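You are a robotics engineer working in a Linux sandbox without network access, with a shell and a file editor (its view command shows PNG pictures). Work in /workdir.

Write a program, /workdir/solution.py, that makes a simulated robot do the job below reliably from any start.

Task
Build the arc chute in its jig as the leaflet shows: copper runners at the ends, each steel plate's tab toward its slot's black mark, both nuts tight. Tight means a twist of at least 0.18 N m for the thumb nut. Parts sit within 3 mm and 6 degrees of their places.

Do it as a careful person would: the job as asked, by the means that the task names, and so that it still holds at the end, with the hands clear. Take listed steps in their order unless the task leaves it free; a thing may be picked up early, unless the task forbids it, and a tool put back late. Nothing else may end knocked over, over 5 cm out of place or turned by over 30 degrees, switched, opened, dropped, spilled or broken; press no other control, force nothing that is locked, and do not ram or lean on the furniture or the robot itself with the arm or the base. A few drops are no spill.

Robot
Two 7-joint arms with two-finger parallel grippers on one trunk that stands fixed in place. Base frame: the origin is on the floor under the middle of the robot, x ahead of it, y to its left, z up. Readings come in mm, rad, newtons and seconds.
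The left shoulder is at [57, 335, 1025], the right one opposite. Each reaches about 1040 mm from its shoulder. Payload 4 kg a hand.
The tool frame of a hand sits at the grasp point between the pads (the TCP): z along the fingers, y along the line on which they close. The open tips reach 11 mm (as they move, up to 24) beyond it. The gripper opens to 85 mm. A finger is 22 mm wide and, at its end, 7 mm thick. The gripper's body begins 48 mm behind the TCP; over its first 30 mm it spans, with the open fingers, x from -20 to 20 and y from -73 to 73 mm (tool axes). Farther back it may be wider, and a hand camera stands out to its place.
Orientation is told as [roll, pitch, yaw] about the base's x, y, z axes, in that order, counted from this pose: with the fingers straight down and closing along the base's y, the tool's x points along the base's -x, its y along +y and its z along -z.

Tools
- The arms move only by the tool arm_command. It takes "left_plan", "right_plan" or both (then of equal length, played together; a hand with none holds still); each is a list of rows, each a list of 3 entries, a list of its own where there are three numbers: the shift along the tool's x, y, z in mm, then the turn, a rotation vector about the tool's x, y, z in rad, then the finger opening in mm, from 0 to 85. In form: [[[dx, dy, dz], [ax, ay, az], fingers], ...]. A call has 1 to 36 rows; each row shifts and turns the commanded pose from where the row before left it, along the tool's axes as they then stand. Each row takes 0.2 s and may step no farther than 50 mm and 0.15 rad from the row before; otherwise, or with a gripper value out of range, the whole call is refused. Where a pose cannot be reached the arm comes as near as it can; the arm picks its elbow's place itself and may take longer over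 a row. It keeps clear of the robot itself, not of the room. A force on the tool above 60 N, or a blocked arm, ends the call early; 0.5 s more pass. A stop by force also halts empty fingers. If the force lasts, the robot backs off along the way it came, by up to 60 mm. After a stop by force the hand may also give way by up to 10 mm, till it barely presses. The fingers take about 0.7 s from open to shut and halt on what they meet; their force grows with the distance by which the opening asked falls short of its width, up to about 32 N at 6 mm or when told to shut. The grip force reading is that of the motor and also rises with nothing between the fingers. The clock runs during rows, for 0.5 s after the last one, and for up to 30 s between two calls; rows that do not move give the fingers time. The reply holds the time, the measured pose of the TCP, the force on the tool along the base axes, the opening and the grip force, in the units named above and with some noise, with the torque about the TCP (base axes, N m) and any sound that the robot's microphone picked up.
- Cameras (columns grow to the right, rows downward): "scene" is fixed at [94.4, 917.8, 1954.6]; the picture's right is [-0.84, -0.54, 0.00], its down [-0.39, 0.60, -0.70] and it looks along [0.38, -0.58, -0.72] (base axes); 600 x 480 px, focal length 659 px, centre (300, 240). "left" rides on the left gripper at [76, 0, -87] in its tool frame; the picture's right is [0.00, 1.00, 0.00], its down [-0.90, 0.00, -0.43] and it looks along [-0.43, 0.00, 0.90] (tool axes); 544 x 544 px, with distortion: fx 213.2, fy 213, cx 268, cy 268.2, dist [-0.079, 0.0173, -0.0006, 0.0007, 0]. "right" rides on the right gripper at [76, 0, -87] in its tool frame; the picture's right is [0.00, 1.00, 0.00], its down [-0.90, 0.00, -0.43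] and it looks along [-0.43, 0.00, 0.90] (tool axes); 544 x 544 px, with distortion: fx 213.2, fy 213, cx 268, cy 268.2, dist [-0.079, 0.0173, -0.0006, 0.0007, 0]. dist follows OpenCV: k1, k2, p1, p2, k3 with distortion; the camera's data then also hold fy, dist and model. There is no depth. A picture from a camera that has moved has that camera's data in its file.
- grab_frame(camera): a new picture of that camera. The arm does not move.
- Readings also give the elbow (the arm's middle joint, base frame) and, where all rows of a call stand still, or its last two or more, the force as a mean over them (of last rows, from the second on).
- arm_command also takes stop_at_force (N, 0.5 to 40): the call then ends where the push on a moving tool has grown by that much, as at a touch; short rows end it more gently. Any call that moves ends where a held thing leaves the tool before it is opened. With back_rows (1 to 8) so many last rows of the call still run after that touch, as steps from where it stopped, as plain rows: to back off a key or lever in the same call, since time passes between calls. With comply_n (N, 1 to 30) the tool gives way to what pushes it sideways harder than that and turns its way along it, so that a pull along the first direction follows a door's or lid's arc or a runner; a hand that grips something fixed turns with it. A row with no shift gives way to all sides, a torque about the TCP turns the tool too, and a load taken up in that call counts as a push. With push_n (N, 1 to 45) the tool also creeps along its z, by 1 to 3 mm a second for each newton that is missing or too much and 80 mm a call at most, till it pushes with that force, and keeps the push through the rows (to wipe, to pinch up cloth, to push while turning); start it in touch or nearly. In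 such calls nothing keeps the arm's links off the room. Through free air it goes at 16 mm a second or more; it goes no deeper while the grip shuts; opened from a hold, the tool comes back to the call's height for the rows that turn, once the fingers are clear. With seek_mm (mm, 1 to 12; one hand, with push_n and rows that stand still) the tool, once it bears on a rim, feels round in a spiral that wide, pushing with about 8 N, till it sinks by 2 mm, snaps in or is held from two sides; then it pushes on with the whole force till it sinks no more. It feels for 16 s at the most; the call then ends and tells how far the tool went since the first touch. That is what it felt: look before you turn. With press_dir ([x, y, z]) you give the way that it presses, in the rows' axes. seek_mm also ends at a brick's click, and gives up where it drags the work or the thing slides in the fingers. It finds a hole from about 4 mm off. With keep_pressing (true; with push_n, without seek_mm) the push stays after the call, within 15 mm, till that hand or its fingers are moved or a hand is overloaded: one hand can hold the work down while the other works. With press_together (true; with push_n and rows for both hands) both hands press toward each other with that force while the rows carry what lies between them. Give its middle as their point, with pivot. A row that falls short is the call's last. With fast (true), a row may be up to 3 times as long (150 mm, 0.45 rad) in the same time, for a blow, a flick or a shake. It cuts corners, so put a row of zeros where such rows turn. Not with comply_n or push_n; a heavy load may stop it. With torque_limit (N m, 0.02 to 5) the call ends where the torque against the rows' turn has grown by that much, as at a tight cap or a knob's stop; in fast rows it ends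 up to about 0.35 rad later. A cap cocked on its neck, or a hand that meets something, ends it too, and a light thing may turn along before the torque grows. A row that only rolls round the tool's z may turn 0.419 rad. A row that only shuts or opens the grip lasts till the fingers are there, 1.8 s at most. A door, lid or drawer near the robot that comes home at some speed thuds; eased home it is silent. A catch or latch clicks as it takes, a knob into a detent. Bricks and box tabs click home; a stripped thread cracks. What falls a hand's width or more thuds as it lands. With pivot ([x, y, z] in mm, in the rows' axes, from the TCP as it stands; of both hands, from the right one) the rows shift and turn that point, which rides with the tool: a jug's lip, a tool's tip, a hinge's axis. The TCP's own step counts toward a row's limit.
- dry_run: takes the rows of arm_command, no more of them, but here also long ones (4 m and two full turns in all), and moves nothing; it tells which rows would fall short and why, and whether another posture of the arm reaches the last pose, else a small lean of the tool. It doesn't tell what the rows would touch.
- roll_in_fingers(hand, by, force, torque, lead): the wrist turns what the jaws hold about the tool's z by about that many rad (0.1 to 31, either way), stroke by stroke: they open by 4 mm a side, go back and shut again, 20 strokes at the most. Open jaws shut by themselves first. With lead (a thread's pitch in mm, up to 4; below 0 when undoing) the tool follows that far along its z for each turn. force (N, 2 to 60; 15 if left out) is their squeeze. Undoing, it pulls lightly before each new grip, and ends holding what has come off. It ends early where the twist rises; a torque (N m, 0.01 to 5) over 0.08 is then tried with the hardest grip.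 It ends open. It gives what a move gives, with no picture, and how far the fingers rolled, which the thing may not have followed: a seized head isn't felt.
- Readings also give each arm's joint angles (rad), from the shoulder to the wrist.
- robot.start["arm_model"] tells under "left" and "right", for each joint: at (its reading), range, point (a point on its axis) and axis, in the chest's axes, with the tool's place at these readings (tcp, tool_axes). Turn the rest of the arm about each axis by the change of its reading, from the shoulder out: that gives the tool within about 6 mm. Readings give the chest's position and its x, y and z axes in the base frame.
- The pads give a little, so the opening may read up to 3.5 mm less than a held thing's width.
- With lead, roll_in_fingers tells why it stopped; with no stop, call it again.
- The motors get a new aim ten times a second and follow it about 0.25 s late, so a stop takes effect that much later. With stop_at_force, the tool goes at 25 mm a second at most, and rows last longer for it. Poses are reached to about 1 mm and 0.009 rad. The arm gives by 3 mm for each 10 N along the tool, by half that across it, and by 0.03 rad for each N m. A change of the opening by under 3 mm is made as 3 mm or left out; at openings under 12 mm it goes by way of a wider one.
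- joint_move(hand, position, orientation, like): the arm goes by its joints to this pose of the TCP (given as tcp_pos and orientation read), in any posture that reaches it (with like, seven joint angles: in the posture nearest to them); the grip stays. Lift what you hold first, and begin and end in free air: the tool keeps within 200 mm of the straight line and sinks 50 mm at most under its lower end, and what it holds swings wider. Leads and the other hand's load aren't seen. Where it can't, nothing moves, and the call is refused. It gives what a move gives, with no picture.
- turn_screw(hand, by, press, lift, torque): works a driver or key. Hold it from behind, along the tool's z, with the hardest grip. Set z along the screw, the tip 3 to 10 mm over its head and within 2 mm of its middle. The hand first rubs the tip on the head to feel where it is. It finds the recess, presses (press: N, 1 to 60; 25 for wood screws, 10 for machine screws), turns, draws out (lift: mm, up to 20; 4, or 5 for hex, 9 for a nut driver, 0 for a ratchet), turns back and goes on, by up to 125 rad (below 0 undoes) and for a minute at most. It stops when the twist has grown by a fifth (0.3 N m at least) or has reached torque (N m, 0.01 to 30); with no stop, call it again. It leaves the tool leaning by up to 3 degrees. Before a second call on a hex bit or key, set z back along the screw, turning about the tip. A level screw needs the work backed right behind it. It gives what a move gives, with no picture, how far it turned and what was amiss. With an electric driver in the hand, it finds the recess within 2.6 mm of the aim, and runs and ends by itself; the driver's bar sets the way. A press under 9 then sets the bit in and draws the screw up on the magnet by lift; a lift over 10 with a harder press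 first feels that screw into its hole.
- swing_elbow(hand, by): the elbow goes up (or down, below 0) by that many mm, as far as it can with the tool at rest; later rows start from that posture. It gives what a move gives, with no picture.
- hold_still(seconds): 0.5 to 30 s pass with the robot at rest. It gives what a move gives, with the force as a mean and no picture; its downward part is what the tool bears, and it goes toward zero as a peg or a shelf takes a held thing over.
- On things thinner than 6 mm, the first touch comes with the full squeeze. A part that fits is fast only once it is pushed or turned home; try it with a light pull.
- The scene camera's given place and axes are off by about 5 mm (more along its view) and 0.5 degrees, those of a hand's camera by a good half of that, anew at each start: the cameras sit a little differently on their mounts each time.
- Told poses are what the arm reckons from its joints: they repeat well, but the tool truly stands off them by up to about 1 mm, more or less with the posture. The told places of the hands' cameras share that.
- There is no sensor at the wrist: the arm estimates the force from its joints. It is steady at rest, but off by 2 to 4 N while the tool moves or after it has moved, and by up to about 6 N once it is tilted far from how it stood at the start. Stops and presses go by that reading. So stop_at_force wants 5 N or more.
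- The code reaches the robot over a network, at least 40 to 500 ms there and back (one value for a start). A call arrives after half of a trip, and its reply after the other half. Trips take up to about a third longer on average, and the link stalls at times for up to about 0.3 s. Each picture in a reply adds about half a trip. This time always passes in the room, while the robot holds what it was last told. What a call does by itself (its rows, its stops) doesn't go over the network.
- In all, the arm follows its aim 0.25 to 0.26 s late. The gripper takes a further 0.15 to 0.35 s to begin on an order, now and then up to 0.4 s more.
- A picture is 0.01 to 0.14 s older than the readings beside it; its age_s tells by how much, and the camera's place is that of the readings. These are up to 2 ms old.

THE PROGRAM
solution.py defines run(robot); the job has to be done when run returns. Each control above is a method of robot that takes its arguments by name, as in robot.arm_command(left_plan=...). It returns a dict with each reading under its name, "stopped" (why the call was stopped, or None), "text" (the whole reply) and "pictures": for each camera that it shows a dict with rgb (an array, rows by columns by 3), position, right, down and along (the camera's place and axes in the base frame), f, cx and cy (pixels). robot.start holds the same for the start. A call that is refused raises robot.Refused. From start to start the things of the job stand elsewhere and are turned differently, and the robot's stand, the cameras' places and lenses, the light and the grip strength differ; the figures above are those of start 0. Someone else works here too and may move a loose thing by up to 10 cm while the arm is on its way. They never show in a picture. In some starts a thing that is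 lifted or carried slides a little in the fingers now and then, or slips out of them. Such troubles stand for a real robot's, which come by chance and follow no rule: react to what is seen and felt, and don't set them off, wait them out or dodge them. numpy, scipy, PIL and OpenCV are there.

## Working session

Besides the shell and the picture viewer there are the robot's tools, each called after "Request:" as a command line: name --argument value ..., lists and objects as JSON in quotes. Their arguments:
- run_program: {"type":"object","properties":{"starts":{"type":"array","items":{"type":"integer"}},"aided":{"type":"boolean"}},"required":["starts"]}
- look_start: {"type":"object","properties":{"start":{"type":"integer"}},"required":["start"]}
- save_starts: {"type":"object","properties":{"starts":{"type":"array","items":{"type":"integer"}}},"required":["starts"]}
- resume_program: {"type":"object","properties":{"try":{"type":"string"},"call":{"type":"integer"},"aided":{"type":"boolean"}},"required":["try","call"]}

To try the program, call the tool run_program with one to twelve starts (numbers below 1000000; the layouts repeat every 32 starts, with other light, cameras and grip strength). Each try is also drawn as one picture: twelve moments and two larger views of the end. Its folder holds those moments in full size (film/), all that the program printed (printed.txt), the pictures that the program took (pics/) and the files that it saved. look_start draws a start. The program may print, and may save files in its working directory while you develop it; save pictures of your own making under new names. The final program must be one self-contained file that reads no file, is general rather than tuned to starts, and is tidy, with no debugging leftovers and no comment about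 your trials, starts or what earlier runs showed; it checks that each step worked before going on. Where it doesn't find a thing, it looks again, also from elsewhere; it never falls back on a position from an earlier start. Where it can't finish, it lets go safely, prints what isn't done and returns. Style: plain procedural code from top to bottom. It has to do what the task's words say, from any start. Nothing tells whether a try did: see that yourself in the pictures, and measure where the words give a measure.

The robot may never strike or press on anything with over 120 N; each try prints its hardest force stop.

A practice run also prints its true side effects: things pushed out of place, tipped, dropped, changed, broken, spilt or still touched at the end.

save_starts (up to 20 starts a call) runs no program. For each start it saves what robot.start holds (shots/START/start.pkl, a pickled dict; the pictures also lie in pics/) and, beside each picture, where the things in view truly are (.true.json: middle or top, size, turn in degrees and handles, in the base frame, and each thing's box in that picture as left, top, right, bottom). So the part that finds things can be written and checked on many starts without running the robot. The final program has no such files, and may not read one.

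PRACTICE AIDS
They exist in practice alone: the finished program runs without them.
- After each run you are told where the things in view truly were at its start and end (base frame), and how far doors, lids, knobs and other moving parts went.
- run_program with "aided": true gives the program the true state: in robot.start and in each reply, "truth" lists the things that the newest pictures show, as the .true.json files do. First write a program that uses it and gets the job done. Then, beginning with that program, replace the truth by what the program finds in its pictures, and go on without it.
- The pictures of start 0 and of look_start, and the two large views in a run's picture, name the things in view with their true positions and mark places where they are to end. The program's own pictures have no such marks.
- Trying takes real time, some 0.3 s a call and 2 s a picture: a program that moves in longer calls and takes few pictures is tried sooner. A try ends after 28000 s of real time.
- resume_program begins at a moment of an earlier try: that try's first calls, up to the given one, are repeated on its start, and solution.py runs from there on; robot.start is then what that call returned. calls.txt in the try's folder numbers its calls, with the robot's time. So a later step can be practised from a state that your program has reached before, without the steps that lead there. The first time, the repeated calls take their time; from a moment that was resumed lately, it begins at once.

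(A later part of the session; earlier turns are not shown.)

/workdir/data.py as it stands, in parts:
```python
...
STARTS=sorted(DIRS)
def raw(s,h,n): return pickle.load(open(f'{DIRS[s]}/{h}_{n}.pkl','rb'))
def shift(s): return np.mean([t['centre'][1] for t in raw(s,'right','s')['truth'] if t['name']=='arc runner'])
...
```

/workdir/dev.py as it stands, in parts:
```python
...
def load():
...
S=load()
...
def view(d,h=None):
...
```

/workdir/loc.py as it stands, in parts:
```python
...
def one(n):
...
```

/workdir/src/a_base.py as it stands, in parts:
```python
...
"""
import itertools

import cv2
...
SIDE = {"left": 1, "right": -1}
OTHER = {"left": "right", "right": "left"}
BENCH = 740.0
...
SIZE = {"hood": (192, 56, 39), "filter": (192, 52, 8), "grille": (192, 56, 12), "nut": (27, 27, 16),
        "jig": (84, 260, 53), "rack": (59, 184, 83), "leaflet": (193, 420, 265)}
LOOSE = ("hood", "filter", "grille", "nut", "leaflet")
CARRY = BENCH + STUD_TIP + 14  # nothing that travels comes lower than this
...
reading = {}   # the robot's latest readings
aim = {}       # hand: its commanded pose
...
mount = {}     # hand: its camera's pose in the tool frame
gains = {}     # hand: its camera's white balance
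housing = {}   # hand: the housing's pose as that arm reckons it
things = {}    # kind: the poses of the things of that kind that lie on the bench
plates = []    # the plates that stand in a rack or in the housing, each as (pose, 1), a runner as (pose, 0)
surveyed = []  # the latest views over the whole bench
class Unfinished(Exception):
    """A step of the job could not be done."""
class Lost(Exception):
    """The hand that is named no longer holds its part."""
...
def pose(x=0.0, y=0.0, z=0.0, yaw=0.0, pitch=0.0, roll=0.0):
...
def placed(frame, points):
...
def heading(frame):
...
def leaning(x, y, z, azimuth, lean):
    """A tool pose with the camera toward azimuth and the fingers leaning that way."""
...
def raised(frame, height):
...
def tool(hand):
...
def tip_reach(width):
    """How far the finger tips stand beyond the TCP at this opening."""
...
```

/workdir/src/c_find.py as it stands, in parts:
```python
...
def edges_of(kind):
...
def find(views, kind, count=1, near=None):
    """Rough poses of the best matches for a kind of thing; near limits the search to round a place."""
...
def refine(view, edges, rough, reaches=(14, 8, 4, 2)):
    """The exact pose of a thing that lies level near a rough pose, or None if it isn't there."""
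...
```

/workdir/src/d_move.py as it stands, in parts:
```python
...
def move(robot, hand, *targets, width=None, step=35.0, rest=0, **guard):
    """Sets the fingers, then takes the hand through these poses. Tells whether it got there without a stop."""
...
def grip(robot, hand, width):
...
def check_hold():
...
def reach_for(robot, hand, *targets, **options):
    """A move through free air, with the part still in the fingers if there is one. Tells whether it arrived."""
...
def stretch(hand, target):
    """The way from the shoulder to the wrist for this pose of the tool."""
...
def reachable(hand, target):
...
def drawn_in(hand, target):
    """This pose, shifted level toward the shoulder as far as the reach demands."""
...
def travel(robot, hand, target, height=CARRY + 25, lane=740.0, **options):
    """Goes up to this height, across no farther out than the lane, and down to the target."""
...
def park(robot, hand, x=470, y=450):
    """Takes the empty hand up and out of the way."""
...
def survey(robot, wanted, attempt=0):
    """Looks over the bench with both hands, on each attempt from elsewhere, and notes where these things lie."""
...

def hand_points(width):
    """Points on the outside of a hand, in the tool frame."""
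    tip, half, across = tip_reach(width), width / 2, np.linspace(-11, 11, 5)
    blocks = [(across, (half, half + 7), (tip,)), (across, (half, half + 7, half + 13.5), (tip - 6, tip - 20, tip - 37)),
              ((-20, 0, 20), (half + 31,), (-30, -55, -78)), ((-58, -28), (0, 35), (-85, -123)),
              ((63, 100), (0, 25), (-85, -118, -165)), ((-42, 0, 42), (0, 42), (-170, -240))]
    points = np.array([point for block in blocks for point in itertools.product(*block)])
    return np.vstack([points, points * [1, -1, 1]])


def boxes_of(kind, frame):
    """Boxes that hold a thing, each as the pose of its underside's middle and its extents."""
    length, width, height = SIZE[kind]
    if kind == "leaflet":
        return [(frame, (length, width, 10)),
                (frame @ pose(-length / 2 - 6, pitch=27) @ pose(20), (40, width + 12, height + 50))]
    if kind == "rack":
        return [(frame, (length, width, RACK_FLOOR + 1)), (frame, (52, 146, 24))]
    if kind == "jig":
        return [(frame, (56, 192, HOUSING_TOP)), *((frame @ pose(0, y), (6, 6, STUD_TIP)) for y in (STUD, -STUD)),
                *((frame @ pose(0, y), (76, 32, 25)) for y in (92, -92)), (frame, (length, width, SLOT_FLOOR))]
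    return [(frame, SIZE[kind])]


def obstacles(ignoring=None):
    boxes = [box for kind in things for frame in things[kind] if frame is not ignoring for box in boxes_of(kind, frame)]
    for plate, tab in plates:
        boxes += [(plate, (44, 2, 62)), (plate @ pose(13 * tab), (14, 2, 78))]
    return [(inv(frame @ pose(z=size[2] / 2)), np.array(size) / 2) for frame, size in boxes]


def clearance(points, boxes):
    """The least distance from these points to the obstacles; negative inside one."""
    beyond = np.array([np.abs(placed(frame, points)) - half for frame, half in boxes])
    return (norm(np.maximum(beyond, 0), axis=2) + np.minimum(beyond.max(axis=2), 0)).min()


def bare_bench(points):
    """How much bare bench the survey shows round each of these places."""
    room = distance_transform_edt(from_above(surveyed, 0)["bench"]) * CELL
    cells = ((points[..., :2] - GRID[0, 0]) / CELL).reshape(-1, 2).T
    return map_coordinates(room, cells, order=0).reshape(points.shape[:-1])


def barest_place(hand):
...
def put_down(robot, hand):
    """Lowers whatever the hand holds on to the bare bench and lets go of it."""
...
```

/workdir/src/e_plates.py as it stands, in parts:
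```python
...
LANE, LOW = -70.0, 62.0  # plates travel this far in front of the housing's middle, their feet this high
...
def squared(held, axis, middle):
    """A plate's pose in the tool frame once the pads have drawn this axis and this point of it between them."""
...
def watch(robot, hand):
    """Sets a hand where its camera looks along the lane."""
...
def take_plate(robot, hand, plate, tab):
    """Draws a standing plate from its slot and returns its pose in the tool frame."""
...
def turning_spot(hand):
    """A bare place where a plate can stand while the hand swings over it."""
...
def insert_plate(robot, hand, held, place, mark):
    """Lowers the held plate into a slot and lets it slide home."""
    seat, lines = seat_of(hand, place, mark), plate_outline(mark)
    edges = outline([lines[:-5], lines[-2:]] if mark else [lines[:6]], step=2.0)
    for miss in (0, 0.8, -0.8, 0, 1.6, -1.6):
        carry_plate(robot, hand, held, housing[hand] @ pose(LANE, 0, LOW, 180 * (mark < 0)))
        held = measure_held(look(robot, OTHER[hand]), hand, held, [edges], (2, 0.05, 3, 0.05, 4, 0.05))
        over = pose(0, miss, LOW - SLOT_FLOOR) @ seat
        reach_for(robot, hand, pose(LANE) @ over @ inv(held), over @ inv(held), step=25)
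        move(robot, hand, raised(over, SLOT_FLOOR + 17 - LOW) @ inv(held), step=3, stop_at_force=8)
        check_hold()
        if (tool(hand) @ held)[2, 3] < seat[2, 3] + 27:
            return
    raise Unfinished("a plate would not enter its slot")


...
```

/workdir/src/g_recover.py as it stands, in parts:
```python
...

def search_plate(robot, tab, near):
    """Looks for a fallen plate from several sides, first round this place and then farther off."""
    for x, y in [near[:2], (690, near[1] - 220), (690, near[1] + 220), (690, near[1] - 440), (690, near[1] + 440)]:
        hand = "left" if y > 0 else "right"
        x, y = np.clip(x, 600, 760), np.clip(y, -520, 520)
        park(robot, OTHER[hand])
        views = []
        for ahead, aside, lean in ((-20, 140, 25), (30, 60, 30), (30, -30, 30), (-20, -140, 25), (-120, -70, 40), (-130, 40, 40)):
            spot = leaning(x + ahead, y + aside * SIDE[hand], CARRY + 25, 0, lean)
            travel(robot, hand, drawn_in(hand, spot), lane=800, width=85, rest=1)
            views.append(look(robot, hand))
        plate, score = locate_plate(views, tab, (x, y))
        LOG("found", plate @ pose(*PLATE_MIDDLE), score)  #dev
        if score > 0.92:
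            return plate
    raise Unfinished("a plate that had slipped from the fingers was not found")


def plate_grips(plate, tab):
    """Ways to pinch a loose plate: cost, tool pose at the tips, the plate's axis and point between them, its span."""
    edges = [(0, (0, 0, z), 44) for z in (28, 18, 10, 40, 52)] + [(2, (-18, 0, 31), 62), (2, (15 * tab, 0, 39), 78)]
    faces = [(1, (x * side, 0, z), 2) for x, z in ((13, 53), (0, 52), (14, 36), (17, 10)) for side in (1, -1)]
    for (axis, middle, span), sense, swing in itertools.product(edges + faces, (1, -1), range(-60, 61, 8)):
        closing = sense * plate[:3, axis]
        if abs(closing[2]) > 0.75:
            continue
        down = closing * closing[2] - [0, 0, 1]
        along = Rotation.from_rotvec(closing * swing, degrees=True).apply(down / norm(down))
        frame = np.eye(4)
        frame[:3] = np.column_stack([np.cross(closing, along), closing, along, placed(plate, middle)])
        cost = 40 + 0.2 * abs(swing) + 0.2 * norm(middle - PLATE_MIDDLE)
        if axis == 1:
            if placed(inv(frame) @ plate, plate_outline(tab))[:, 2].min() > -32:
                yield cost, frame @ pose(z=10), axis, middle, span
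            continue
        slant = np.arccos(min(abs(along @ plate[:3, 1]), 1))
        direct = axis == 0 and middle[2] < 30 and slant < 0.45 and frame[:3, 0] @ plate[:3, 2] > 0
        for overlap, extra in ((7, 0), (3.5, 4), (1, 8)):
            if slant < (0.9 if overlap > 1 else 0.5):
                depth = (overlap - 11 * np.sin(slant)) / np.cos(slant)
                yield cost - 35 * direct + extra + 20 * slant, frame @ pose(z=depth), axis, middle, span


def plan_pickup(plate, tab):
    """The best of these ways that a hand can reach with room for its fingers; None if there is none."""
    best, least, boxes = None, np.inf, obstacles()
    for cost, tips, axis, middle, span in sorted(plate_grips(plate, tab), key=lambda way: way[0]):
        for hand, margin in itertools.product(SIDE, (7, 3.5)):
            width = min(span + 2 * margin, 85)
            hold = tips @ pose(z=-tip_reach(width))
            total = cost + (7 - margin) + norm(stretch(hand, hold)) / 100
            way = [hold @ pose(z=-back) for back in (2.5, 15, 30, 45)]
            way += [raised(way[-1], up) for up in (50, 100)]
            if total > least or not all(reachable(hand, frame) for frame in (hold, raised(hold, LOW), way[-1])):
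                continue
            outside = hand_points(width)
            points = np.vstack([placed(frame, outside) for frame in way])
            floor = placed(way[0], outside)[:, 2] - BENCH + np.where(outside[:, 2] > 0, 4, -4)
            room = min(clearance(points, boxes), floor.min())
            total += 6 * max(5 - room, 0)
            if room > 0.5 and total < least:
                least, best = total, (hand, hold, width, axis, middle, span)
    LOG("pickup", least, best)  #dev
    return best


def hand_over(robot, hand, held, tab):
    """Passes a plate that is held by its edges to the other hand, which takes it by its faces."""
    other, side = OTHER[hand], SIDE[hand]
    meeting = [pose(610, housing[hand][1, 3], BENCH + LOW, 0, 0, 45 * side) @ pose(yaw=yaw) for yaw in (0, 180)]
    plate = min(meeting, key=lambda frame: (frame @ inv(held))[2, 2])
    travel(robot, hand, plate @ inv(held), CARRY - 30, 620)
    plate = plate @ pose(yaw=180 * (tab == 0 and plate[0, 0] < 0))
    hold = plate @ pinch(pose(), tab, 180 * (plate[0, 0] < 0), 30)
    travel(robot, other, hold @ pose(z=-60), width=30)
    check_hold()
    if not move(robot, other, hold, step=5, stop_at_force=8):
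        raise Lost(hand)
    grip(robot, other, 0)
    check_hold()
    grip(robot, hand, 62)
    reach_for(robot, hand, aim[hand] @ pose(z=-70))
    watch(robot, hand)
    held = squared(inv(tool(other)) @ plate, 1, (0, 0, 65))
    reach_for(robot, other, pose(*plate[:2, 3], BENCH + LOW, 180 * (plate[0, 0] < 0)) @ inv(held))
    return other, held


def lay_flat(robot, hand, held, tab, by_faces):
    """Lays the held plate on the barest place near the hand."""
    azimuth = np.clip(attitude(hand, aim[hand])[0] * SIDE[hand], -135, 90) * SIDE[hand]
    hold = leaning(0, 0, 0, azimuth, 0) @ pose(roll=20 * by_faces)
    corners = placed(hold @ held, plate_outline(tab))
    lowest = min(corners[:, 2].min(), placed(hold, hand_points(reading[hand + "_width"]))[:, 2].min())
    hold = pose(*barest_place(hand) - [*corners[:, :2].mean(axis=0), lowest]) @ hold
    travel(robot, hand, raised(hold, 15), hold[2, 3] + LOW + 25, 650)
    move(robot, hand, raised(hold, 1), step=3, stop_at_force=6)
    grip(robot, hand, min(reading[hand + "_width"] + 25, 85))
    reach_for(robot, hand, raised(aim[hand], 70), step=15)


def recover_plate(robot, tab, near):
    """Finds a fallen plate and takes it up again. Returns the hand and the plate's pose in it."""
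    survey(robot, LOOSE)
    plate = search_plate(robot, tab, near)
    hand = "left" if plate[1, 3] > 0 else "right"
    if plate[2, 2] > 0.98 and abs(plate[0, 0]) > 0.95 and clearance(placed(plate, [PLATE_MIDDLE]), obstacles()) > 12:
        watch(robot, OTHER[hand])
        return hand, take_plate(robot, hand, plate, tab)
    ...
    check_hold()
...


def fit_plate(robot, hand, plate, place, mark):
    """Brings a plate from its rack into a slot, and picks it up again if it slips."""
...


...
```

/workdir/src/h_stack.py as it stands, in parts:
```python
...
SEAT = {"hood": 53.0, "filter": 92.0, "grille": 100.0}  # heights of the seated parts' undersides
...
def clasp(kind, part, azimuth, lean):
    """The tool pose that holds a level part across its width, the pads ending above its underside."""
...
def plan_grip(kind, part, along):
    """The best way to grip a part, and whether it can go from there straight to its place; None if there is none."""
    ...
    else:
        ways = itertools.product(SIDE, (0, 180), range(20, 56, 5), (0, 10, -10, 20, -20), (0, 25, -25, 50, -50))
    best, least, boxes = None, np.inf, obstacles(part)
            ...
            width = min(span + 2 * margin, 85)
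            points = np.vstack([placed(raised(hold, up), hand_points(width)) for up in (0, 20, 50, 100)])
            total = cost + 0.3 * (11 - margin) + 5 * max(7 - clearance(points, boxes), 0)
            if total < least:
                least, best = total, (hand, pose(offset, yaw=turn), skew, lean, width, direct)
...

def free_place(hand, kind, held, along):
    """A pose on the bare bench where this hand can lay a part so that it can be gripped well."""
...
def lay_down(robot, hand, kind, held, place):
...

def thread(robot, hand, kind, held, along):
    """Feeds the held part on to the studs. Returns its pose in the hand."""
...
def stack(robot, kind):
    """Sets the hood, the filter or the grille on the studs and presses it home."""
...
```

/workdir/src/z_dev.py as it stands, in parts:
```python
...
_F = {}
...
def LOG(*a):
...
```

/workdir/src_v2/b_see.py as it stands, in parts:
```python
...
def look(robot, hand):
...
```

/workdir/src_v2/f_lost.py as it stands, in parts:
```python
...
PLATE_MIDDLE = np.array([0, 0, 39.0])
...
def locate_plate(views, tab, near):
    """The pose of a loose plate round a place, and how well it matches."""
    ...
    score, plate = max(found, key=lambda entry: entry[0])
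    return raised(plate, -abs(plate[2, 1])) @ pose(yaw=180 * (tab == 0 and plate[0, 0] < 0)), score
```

View /workdir/v/a.png

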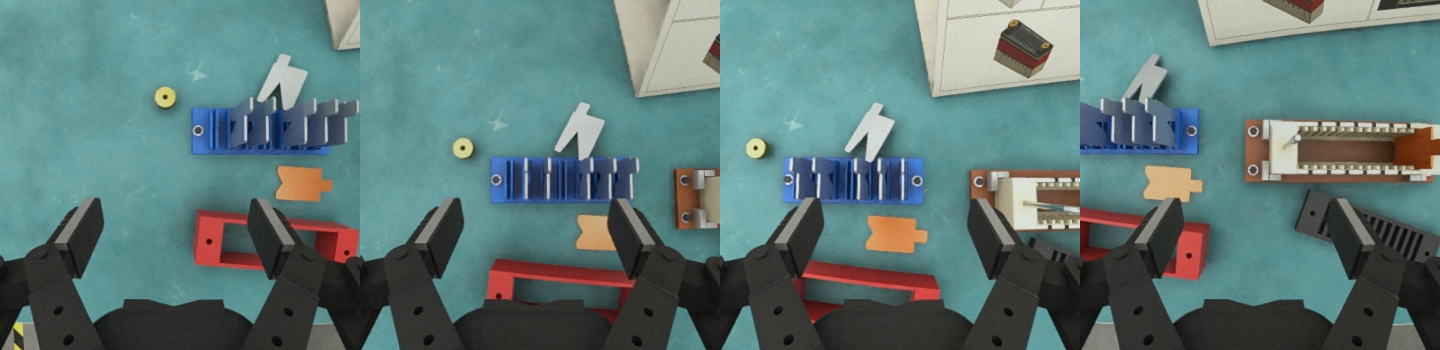

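```bash
cd /workdir; python3 - <<'E'
def sub(f,a,b):
    s=open('src/'+f).read(); assert s.count(a)==1,(f,a); open('src/'+f,'w').write(s.replace(a,b))
def block(f,a,b,new):
    s=open('src/'+f).read(); i=s.index(a); j=s.index(b,i) if b else len(s); open('src/'+f,'w').write(s[:i]+new+s[j:])
sub('a_base.py','import itertools\n','import functools\nimport itertools\n')
block('d_move.py','def hand_points','def boxes_of','''@functools.cache
def hand_points(width):
    """Points on the outside of a hand, in the tool frame: fingers, knuckles, body and camera."""
    tip, half = tip_reach(width), width / 2
    blocks = [((-11, 11), (half, half + 7), (tip - 5, tip)), ((-11, 11), (half, half + 13.5), (tip - 32, tip - 6)),
              ((-14, 14), (half, half + 22), (tip - 44, tip - 36)), ((-14, 14), (half, half + 31), (-48, tip - 45)),
              ((-20, 20), (0, max(half + 31, 62)), (-85, -52)), ((-58, 42), (0, 40), (-125, -85)),
              ((-42, 42), (0, 42), (-240, -125)), ((63, 100), (0, 25), (-165, -85))]
    faces = []
    for spans in blocks:
        step = 6 if spans[2][1] > -80 else 14
        axes = [np.linspace(low, high, int((high - low) / step) + 2) for low, high in spans]
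        grid = np.stack(np.meshgrid(*axes, indexing="ij"), axis=-1)
        faces += [grid[0], grid[-1], grid[:, -1], grid[:, :, -1]]
    points = np.unique(np.vstack([face.reshape(-1, 3) for face in faces]), axis=0)
    return np.vstack([points, points * [1, -1, 1]])


''')
block('d_move.py','def obstacles','def bare_bench','''def obstacles(ignoring=None):
    """Boxes round all that is known to stand on the bench, each as the pose of its middle and its half extents."""
    boxes = [box for kind in things for frame in things[kind] if frame is not ignoring for box in boxes_of(kind, frame)]
    for plate, tab in plates:
        boxes += [(plate, (44, 2, 62)), (plate @ pose(13 * tab), (14, 2, 78))]
    return [(frame @ pose(z=size[2] / 2), np.array(size) / 2) for frame, size in boxes]


def clearance(points, boxes):
    """The least distance from these points to the boxes, up to 15; negative inside one."""
    least, low, high = 15.0, points.min(axis=0), points.max(axis=0)
    for frame, half in boxes:
        span = abs(frame[:3, :3]) @ half + least
        if np.all((low < frame[:3, 3] + span) & (high > frame[:3, 3] - span)):
            beyond = abs((points[points[:, 2] < frame[2, 3] + span[2]] - frame[:3, 3]) @ frame[:3, :3]) - half
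            least = np.min(norm(np.maximum(beyond, 0), axis=1) + np.minimum(beyond.max(axis=1), 0), initial=least)
    return least


''')
sub('d_move.py','    least, low, high = 15.0,','    least, low, high = 15.0,')
sub('d_move.py','span = abs(frame[:3, :3]) @ half + least','span = abs(frame[:3, :3]) @ half + max(least, 0)')
sub('e_plates.py','(2, 0.05, 3, 0.05, 4, 0.05)','(4, 0.05, 3, 0.05, 4, 0.05)')
sub('f_lost.py','''    return raised(plate, -abs(plate[2, 1])) @ pose(yaw=180 * (tab == 0 and plate[0, 0] < 0)), score
''','''    plate = raised(plate, -abs(plate[2, 1]))
    middle = placed(plate, PLATE_MIDDLE)
    if abs(plate[2, 1]) > 0.993 and middle[2] < BENCH + 4.5:
        plate = pose(*middle[:2], BENCH + 1, heading(plate), 0, 90 * np.sign(plate[2, 1])) @ pose(*-PLATE_MIDDLE)
    return plate @ pose(yaw=180 * (tab == 0 and plate[0, 0] < 0)), score
''')
block('g_recover.py','def search_plate','def plate_grips','''def search_plate(robot, tab, near):
    """Looks at a place from several sides for a fallen plate. Returns its pose, or None."""
    hand = "left" if near[1] > 0 else "right"
    x, y = np.clip(near[0], 600, 760), np.clip(near[1], -520, 520)
    park(robot, OTHER[hand])
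    views = []
    for ahead, aside, lean in ((-20, 140, 25), (30, 60, 30), (30, -30, 30), (-20, -140, 25), (-120, -70, 40), (-130, 40, 40)):
        spot = leaning(x + ahead, y + aside * SIDE[hand], CARRY + 25, 0, lean)
        travel(robot, hand, drawn_in(hand, spot), lane=800, width=85, rest=1)
        views.append(look(robot, hand))
    plate, score = locate_plate(views, tab, (x, y))
    LOG("found", plate @ pose(*PLATE_MIDDLE), score)  #dev
    return plate if score > 0.92 else None


''')
block('g_recover.py','def plan_pickup','def hand_over','''def plan_pickup(plate, tab, margin):
    """The best of these ways that a hand can reach with this margin to all else; None if there is none."""
    best, least, boxes = None, np.inf, obstacles()
    for cost, tips, axis, middle, span in sorted(plate_grips(plate, tab), key=lambda way: way[0]):
        for hand, gap in itertools.product(SIDE, (7, 3.5)):
            width = min(span + 2 * gap, 85)
            hold = tips @ pose(z=-tip_reach(width))
            total = cost + (7 - gap) + norm(stretch(hand, hold)) / 100
            back = hold @ pose(z=-45)
            way = [hold @ pose(z=-2.5), back, raised(hold, 30), raised(hold, LOW), raised(back, 40), raised(back, 90)]
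            if total > least or not all(reachable(hand, frame) for frame in (hold, way[3], way[5])):
                continue
            outside = hand_points(width)
            floor = placed(way[0], outside)[:, 2] - BENCH + np.where(outside[:, 2] > 0, 5, -3)
            room = floor.min()
            for frame in way:
                room = min(room, clearance(placed(frame, outside), boxes)) if room > margin else room
            total += 6 * max(5 - room, 0)
            if room > margin and total < least:
                least, best = total, (hand, hold, width, axis, middle, span)
    LOG("pickup", least, best)  #dev
    return best


''')
block('g_recover.py','def recover_plate','def fit_plate(','''def make_room(robot, place):
    """Moves the loose part that crowds this place most to another; tells whether there was one."""
    parts = [(norm(np.maximum(abs(placed(inv(frame), place)[:2]) - np.array(SIZE[kind][:2]) / 2, 0)), kind, frame)
             for kind in (*SEAT, "nut") for frame in things[kind]]
    for gap, kind, frame in sorted(parts, key=lambda part: part[0]):
        grasped = gap < 70 and grasp(robot, kind, frame, 0, False)
        if grasped:
            hand, held, _ = grasped
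            lay_down(robot, hand, kind, held, 0, place)
            return True
    return False


def pick_up(robot, plate, tab, plan):
    """Pinches a fallen plate. Returns a hand and the plate's pose in it, or None if it had to be laid down better."""
    hand, hold, width, axis, middle, span = plan
    park(robot, OTHER[hand])
    travel(robot, hand, hold @ pose(z=-45), width=width)
    if move(robot, hand, hold @ pose(z=-8), step=5, stop_at_force=10):
        move(robot, hand, hold @ pose(z=3), step=1.5, stop_at_force=6)
    LOG("touched", inv(hold) @ tool(hand))  #dev
    grip(robot, hand, 0)
    check_hold()
    held = squared(inv(tool(hand)) @ plate, axis, middle)
    reach_for(robot, hand, raised(aim[hand], 30), raised(aim[hand], LOW), step=10)
    if axis == 0 and middle[2] < 30 and held[0, 2] > 0.9 and abs(reading[hand + "_width"] - span) < 2.5:
        return hand_over(robot, hand, held, tab)
    lay_flat(robot, hand, held, tab, axis == 1)
    raise Lost(hand)


def recover_plate(robot, tab, near):
    """Finds a fallen plate, round a place or farther off, and takes it up. Returns the hand and the plate's pose in it."""
    for aside in (0, 0, 0, -220, 220, -440, 440):
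        survey(robot, LOOSE)
        plate = search_plate(robot, tab, (690, near[1] + aside) if aside else near)
        if plate is None:
            if not aside:
                make_room(robot, near)
            continue
        near = placed(plate, PLATE_MIDDLE)
        if plate[2, 2] > 0.98 and abs(plate[0, 0]) > 0.95 and clearance(near[None], obstacles()) > 12:
            hand = "left" if near[1] > 0 else "right"
            watch(robot, OTHER[hand])
            return hand, take_plate(robot, hand, plate, tab)
        plan = plan_pickup(plate, tab, 4)
        if plan or not make_room(robot, near):
            plan = plan or plan_pickup(plate, tab, 1)
            if plan is None:
                raise Unfinished("a fallen plate lies where the fingers cannot get at it")
            return pick_up(robot, plate, tab, plan)
    raise Unfinished("a plate that had slipped from the fingers was not found")


''')
sub('g_recover.py','''    """Pinches a fallen plate. Returns a hand and the plate's pose in it, or None if it had to be laid down better."""''','''    """Pinches a fallen plate and passes it on, or lays it flat for a better grip. Returns as hand_over does."""''')
sub('g_recover.py','hand_points(reading[hand + "_width"])','hand_points(round(reading[hand + "_width"]))')
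sub('h_stack.py','(0, 25, -25, 50, -50))','(0, 25, -25, 50, -50, 75, -75))')
sub('h_stack.py','''            points = np.vstack([placed(raised(hold, up), hand_points(width)) for up in (0, 20, 50, 100)])
            total = cost + 0.3 * (11 - margin) + 5 * max(7 - clearance(points, boxes), 0)
            if total < least:''','''            room = min(clearance(placed(raised(hold, up), hand_points(width)), boxes) for up in (0, 20, 50, 100))
            total = cost + 0.3 * (11 - margin) + 5 * max(7 - room, 0)
            if room > 0 and total < least:''')
block('h_stack.py','def free_place','def thread','''def lay_down(robot, hand, kind, held, along, avoid=None):
    """Lays the held part on the bare bench, away from a place to avoid, where it can be gripped well."""
    length, width, _ = SIZE[kind]
    footprint = [(x, y, 0) for x in np.linspace(-length, length, 9) / 2 for y in (-width / 2, 0, width / 2)]
    places = [pose(x, y, BENCH, yaw * SIDE[hand])
              for x in range(540, 800, 20) for y in range(-560, 561, 20) for yaw in (-90, -60, -30, 0)]
    marks = np.array([placed(place, footprint) for place in places])
    free = bare_bench(marks).min(axis=1) > 20
    if avoid is not None:
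        free &= norm(marks[..., :2] - avoid[:2], axis=2).min(axis=1) > 110
    for place in sorted(itertools.compress(places, free), key=lambda place: abs(place[1, 3] - housing[hand][1, 3])):
        hold = place @ inv(held)
        if reachable(hand, raised(hold, CARRY - BENCH)) and clearance(placed(hold, hand_points(85)), obstacles()) > 8:
            plan = plan_grip(kind, place, along)
            if plan and plan[-1]:
                travel(robot, hand, raised(hold, 25), CARRY + norm(held[:3, 3]))
                move(robot, hand, raised(hold, -2), step=3, stop_at_force=8)
                grip(robot, hand, width + 14)
                reach_for(robot, hand, raised(aim[hand], 60))
                return
    put_down(robot, hand)


def grasp(robot, kind, rough, along, exact):
    """Grips a part and lifts it a little; if exact, only where a close look bears out its rough pose.

    Returns the hand, the part's pose in it, and whether it is held fit for its place; None if it failed.
    """
    plan = plan_grip(kind, rough, along)
    if plan is None:
        return None
    hand, handle, skew, lean, width, direct = plan
    hold = clasp(kind, rough @ handle, heading(rough @ handle) + skew, lean)
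    park(robot, OTHER[hand])
    travel(robot, hand, raised(hold, 115), width=85, rest=1)
    part = refine(look(robot, hand), edges_of(kind), rough)
    if part is None:
        if exact:
            return None
        part, direct = rough, False
    hold = part @ inv(rough) @ hold
    reach_for(robot, hand, raised(hold, 45), width=width, step=20)
    direct &= move(robot, hand, hold, step=5, stop_at_force=10)
    grip(robot, hand, 0)
    if abs(reading[hand + "_width"] + 1 - SIZE[kind][1]) > 3.5:
        grip(robot, hand, width)
        return None
    # The pads turn the part square with them; its x axis is counted the way that the fingers lean.
    part = part @ handle @ pose(yaw=skew) @ pose(-handle[0, 3] * handle[0, 0])
    gripped = refine(look(robot, hand), edges_of(kind), part)
    LOG("gripped", gripped is not None and inv(part) @ gripped)  #dev
    direct &= gripped is not None and norm(gripped[:3, 3] - part[:3, 3]) < 2.5
    held, things[kind] = inv(tool(hand)) @ part, [frame for frame in things[kind] if frame is not rough]
    reach_for(robot, hand, raised(aim[hand], 30), step=10)
    return hand, held, direct


def take(robot, kind, along):
    """Picks up a part of this kind, first moving it if it lies awkwardly. Returns the hand and the part's pose in it."""
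    for attempt in range(10):
        survey(robot, LOOSE, max(attempt - 1, 0))
        for rough in sorted(things[kind], key=lambda frame: -along * frame[1, 3]):
            grasped = grasp(robot, kind, rough, along, attempt < 3)
            if grasped:
                hand, held, direct = grasped
                if direct:
                    return hand, held
                lay_down(robot, hand, kind, held, along)
                break
    raise Unfinished(f"the {kind} could not be found or picked up")


''')
E
git -C /workdir status >/dev/null 2>&1; mv src/h_stack.py src/f_stack.py; mv src/f_lost.py src/g_lost.py; mv src/g_recover.py src/h_recover.py; ./build.sh; cat data.py | head -30; cat loc.py | head -40
```

```text
1371 solution.py
import pickle,glob,numpy as np
from scipy.spatial.transform import Rotation as Rot
R0=np.diag([-1.,1,-1])
DIRS={int(d.split('start')[1]):d for d in glob.glob('runs/01[23]_start*')}
STARTS=sorted(DIRS)
def raw(s,h,n): return pickle.load(open(f'{DIRS[s]}/{h}_{n}.pkl','rb'))
def shift(s): return np.mean([t['centre'][1] for t in raw(s,'right','s')['truth'] if t['name']=='arc runner'])
def toolcam(d,h):
    p=dict(d['pictures'][h]);R=Rot.from_euler('xyz',d[h+'_orientation']).as_matrix()@R0
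    p['position']=R.T@(p['position']-np.array(d[h+'_tcp_pos']))
    for k in('right','down','along'): p[k]=R.T@p[k]
    return p
from cases import *
import time,multiprocessing as mp
S._F.pop('echo')
def one(n):
    c=C[n]; log=[]
    S.LOG=lambda *a: log.append(a)
    sv=[rec(c['run'],k) for k in (0,1)]
    vs=[rec(c['run'],k) for k in c['ks']]
    for kind in S.SIZE: S.things[kind]=S.find(sv,kind,2 if kind in('rack','nut') else 1)
    S.things['jig']=[S.housing['left']]; S.things['rack']=[S.pose(750,round(S.housing['left'][1,3]/50)*50+y,740) for y in (280,-280)]
    others=[(S.pose(*t['centre'][:2],t['centre'][2]-39,t['yaw']+90),int('plate' in t['name'])) for t in c['others'] if t['tilt']<5]
    for t in c['others']:
        if t['tilt']>=5 and np.linalg.norm(np.subtract(t['centre'],c['t']['centre']))>75:
            for v in vs:
                p=S.placed(np.linalg.inv(S.eye(v)),t['centre']); a=S.pixels(v,p); v['rgb']=np.ascontiguousarray(v['rgb']); cv2.circle(v['rgb'],tuple(int(x) for x in a),int(213*40/p[2]),(95,150,150),-1)
    near=np.r_[(c['at'][0]+690)/2,c['at'][1]]
    S.plates[:]=others; f,sc=S.locate_plate(vs,1,near); l=log[-1]; t0=time.time(); p=S.plan_pickup(f,1); t0=time.time()-t0; cost=log[-1][1]; log.append(l)
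    mid=S.placed(f,(0,0,39)); errs=[(np.linalg.norm(mid-t['centre']),t) for t in [c['t']]+c['others']]; e,t=min(errs,key=lambda e:e[0])
    ims=[]
    for v in (vs[0],vs[2]):
        im,(x,y)=crop(v,mid,42,2.2)
        at=S.pixels(v,S.placed(np.linalg.inv(S.eye(v))@f,np.array(S.plate_outline(1))))
        cv2.polylines(im,[np.rint(((at-[x,y]+.5)*2.2-.5)*16).astype(np.int32)],True,(255,0,255),1,cv2.LINE_AA,4); cv2.putText(im,f"{n} {sc:.2f}",(2,14),0,.5,(255,255,0),1); ims.append(im)
    return f"{n} {t0:.0f}s sc {sc:.2f} err {(mid-t['centre']).round(1)} {'' if t is c['t'] else 'OTHER'} tilt {np.degrees(np.arccos(f[2,2])):.0f}/{t['tilt']} {p and (round(cost),p[0][0],S._fmt(p[1]),*p[2:5])}",ims,f
if __name__=='__main__':
    ns=[int(a) for a in sys.argv[1:]] or range(len(C))
    R=mp.Pool(2).map(one,ns)
    for r in R: print(r[0])
    sheet([i for r in R for i in r[1]],8); pickle.dump({n:r[2] for n,r in zip(ns,R)},open('/tmp/found.pkl','wb'))
```

```bash
cd /workdir; python3 - <<'E'
import pickle
T=pickle.load(open('truth.pkl','rb'));print(type(T),len(T));x=T[0];print(type(x));print([ (t['name'],t['centre'],t['yaw']) for t in (x if isinstance(x,list) else x.values()) if 'plate' not in t['name']])
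E
```

```text
<class 'dict'> 32
<class 'list'>Traceback (most recent call last):
  File "<stdin>", line 2, in <module>
TypeError: tuple indices must be integers or slices, not str
```

```bash
cd /workdir; python3 - <<'E'
import pickle
T=pickle.load(open('truth.pkl','rb'));print([t for t in T[0] if 'plate' not in t[0]])
E
```

```text
[('chute hood', array([603., 284., 759.]), 106.0), ('flame filter', array([ 842., -453.,  744.]), -131.0)]
```

```bash
cd /workdir; cat > plans.py <<'E'
from dev import *
import time,multiprocessing as mp
S._F.pop('echo')
def one(s):
    log=[];S.LOG=lambda *a: log.append(a)
    S.mount.clear();S.gains.clear()
    S.surveyed[:]=[view(raw(s,h,'s'),h) for h in('left','right')]
    for kind in S.SIZE: S.things[kind]=S.find(S.surveyed,kind,2 if kind in('rack','nut') else 1)
    sh=round(shift(s)/50)*50
    S.things['jig']=[S.pose(725,sh,740)];S.things['rack']=[S.pose(750,sh+y,740) for y in(280,-280)]
    for h in S.SIDE: S.housing[h]=S.things['jig'][0]
    S.plates[:]=[(r@S.pose(0,y,5),1) for r in S.things['rack'] for y in S.RACK_SLOTS]
    out=[]
    for h in S.SIDE:
        try: out.append(str(S.turning_spot(h)[:2].astype(int)-[0,sh]))
        except S.Unfinished: out.append('NOSPOT')
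    S.plates[:]=[];t0=time.time()
    for kind,al in(('hood',0),('filter',0),('grille',0),('nut',83),('nut',-83)):
        part=max(S.things[kind],key=lambda f:al*f[1,3]);p=S.plan_grip(kind,part,al)
        out.append(f"{kind[0]}:{log[-1][3]:.0f}"+('' if p and p[-1] else '*' if p else 'NONE'))
        S.things[kind]=[f for f in S.things[kind] if f is not part]
    return f"{s} {sh} "+' '.join(out)+f' {time.time()-t0:.0f}s'
for r in mp.get_context('fork').Pool(2).map(one,STARTS): print(r)
E
python3 - < plans.py
```

```text
0 0 [560 190] [ 610 -190] h:5 f:9 g:5 n:5 n:4 1s
1 50 [670 180] [ 610 -180] h:6 f:6 g:5 n:4 n:3 1s
2 0 [660 190] [ 640 -210] h:5 f:5 g:6 n:4 n:4 1s
3 0 [560 210] [ 580 -190] h:4 f:6 g:6 n:4 n:4 1s
4 0 [610 190] [ 610 -190] h:5 f:4 g:5 n:4 n:6 1s
5 0 [630 170] [ 610 -190] h:5 f:5 g:6 n:5 n:5 1s
6 -50 [650 190] [ 610 -170] h:5 f:6 g:5 n:4 n:3 1s
7 0 [630 180] [ 610 -190] h:5 f:5 g:6 n:5 n:6 1s
8 0 [610 190] [ 600 -200] h:6 f:5 g:5 n:4 n:5 1s
9 0 [530 190] [ 630 -170] h:6 f:5 g:5 n:4 n:5 1s
10 50 [570 160] [ 610 -190] h:5 f:5 g:5 n:7 n:4 0s
11 0 [620 190] [ 640 -200] h:4 f:5 g:5 n:5 n:5 1s
12 -50 [610 130] [ 610 -190] h:6 f:5 g:5 n:6 n:4 1s
16 -50 [610 140] [ 610 -200] h:4 f:5 g:6 n:4 n:4 1s
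17 -100 [610 180] [ 570 -190] h:7 f:6 g:6 n:6 n:4 1s
18 50 [630 150] [ 570 -200] h:5 f:6 g:5 n:6 n:3 1s
19 0 [610 190] [ 610 -190] h:6 f:5 g:5 n:4 n:5 1s
20 0 [650 200] [ 610 -190] h:5 f:29 g:5 n:3 n:5 1s
24 -50 [550 170] [ 610 -190] h:6 f:5 g:5 n:4 n:6 1s
26 0 [630 190] [ 600 -130] h:5 f:4 g:81* n:6 n:6 1s
27 -50 [540 210] [ 610 -190] h:6 f:4 g:4 n:4 n:6 1s
28 0 [630 180] [ 610 -190] h:5 f:5 g:5 n:4 n:6 1s
29 0 [610 190] [ 620 -190] h:7 f:6 g:5 n:3 n:5 1s
30 0 [610 190] [ 610 -190] h:6 f:7 g:5 n:4 n:3 1s
```

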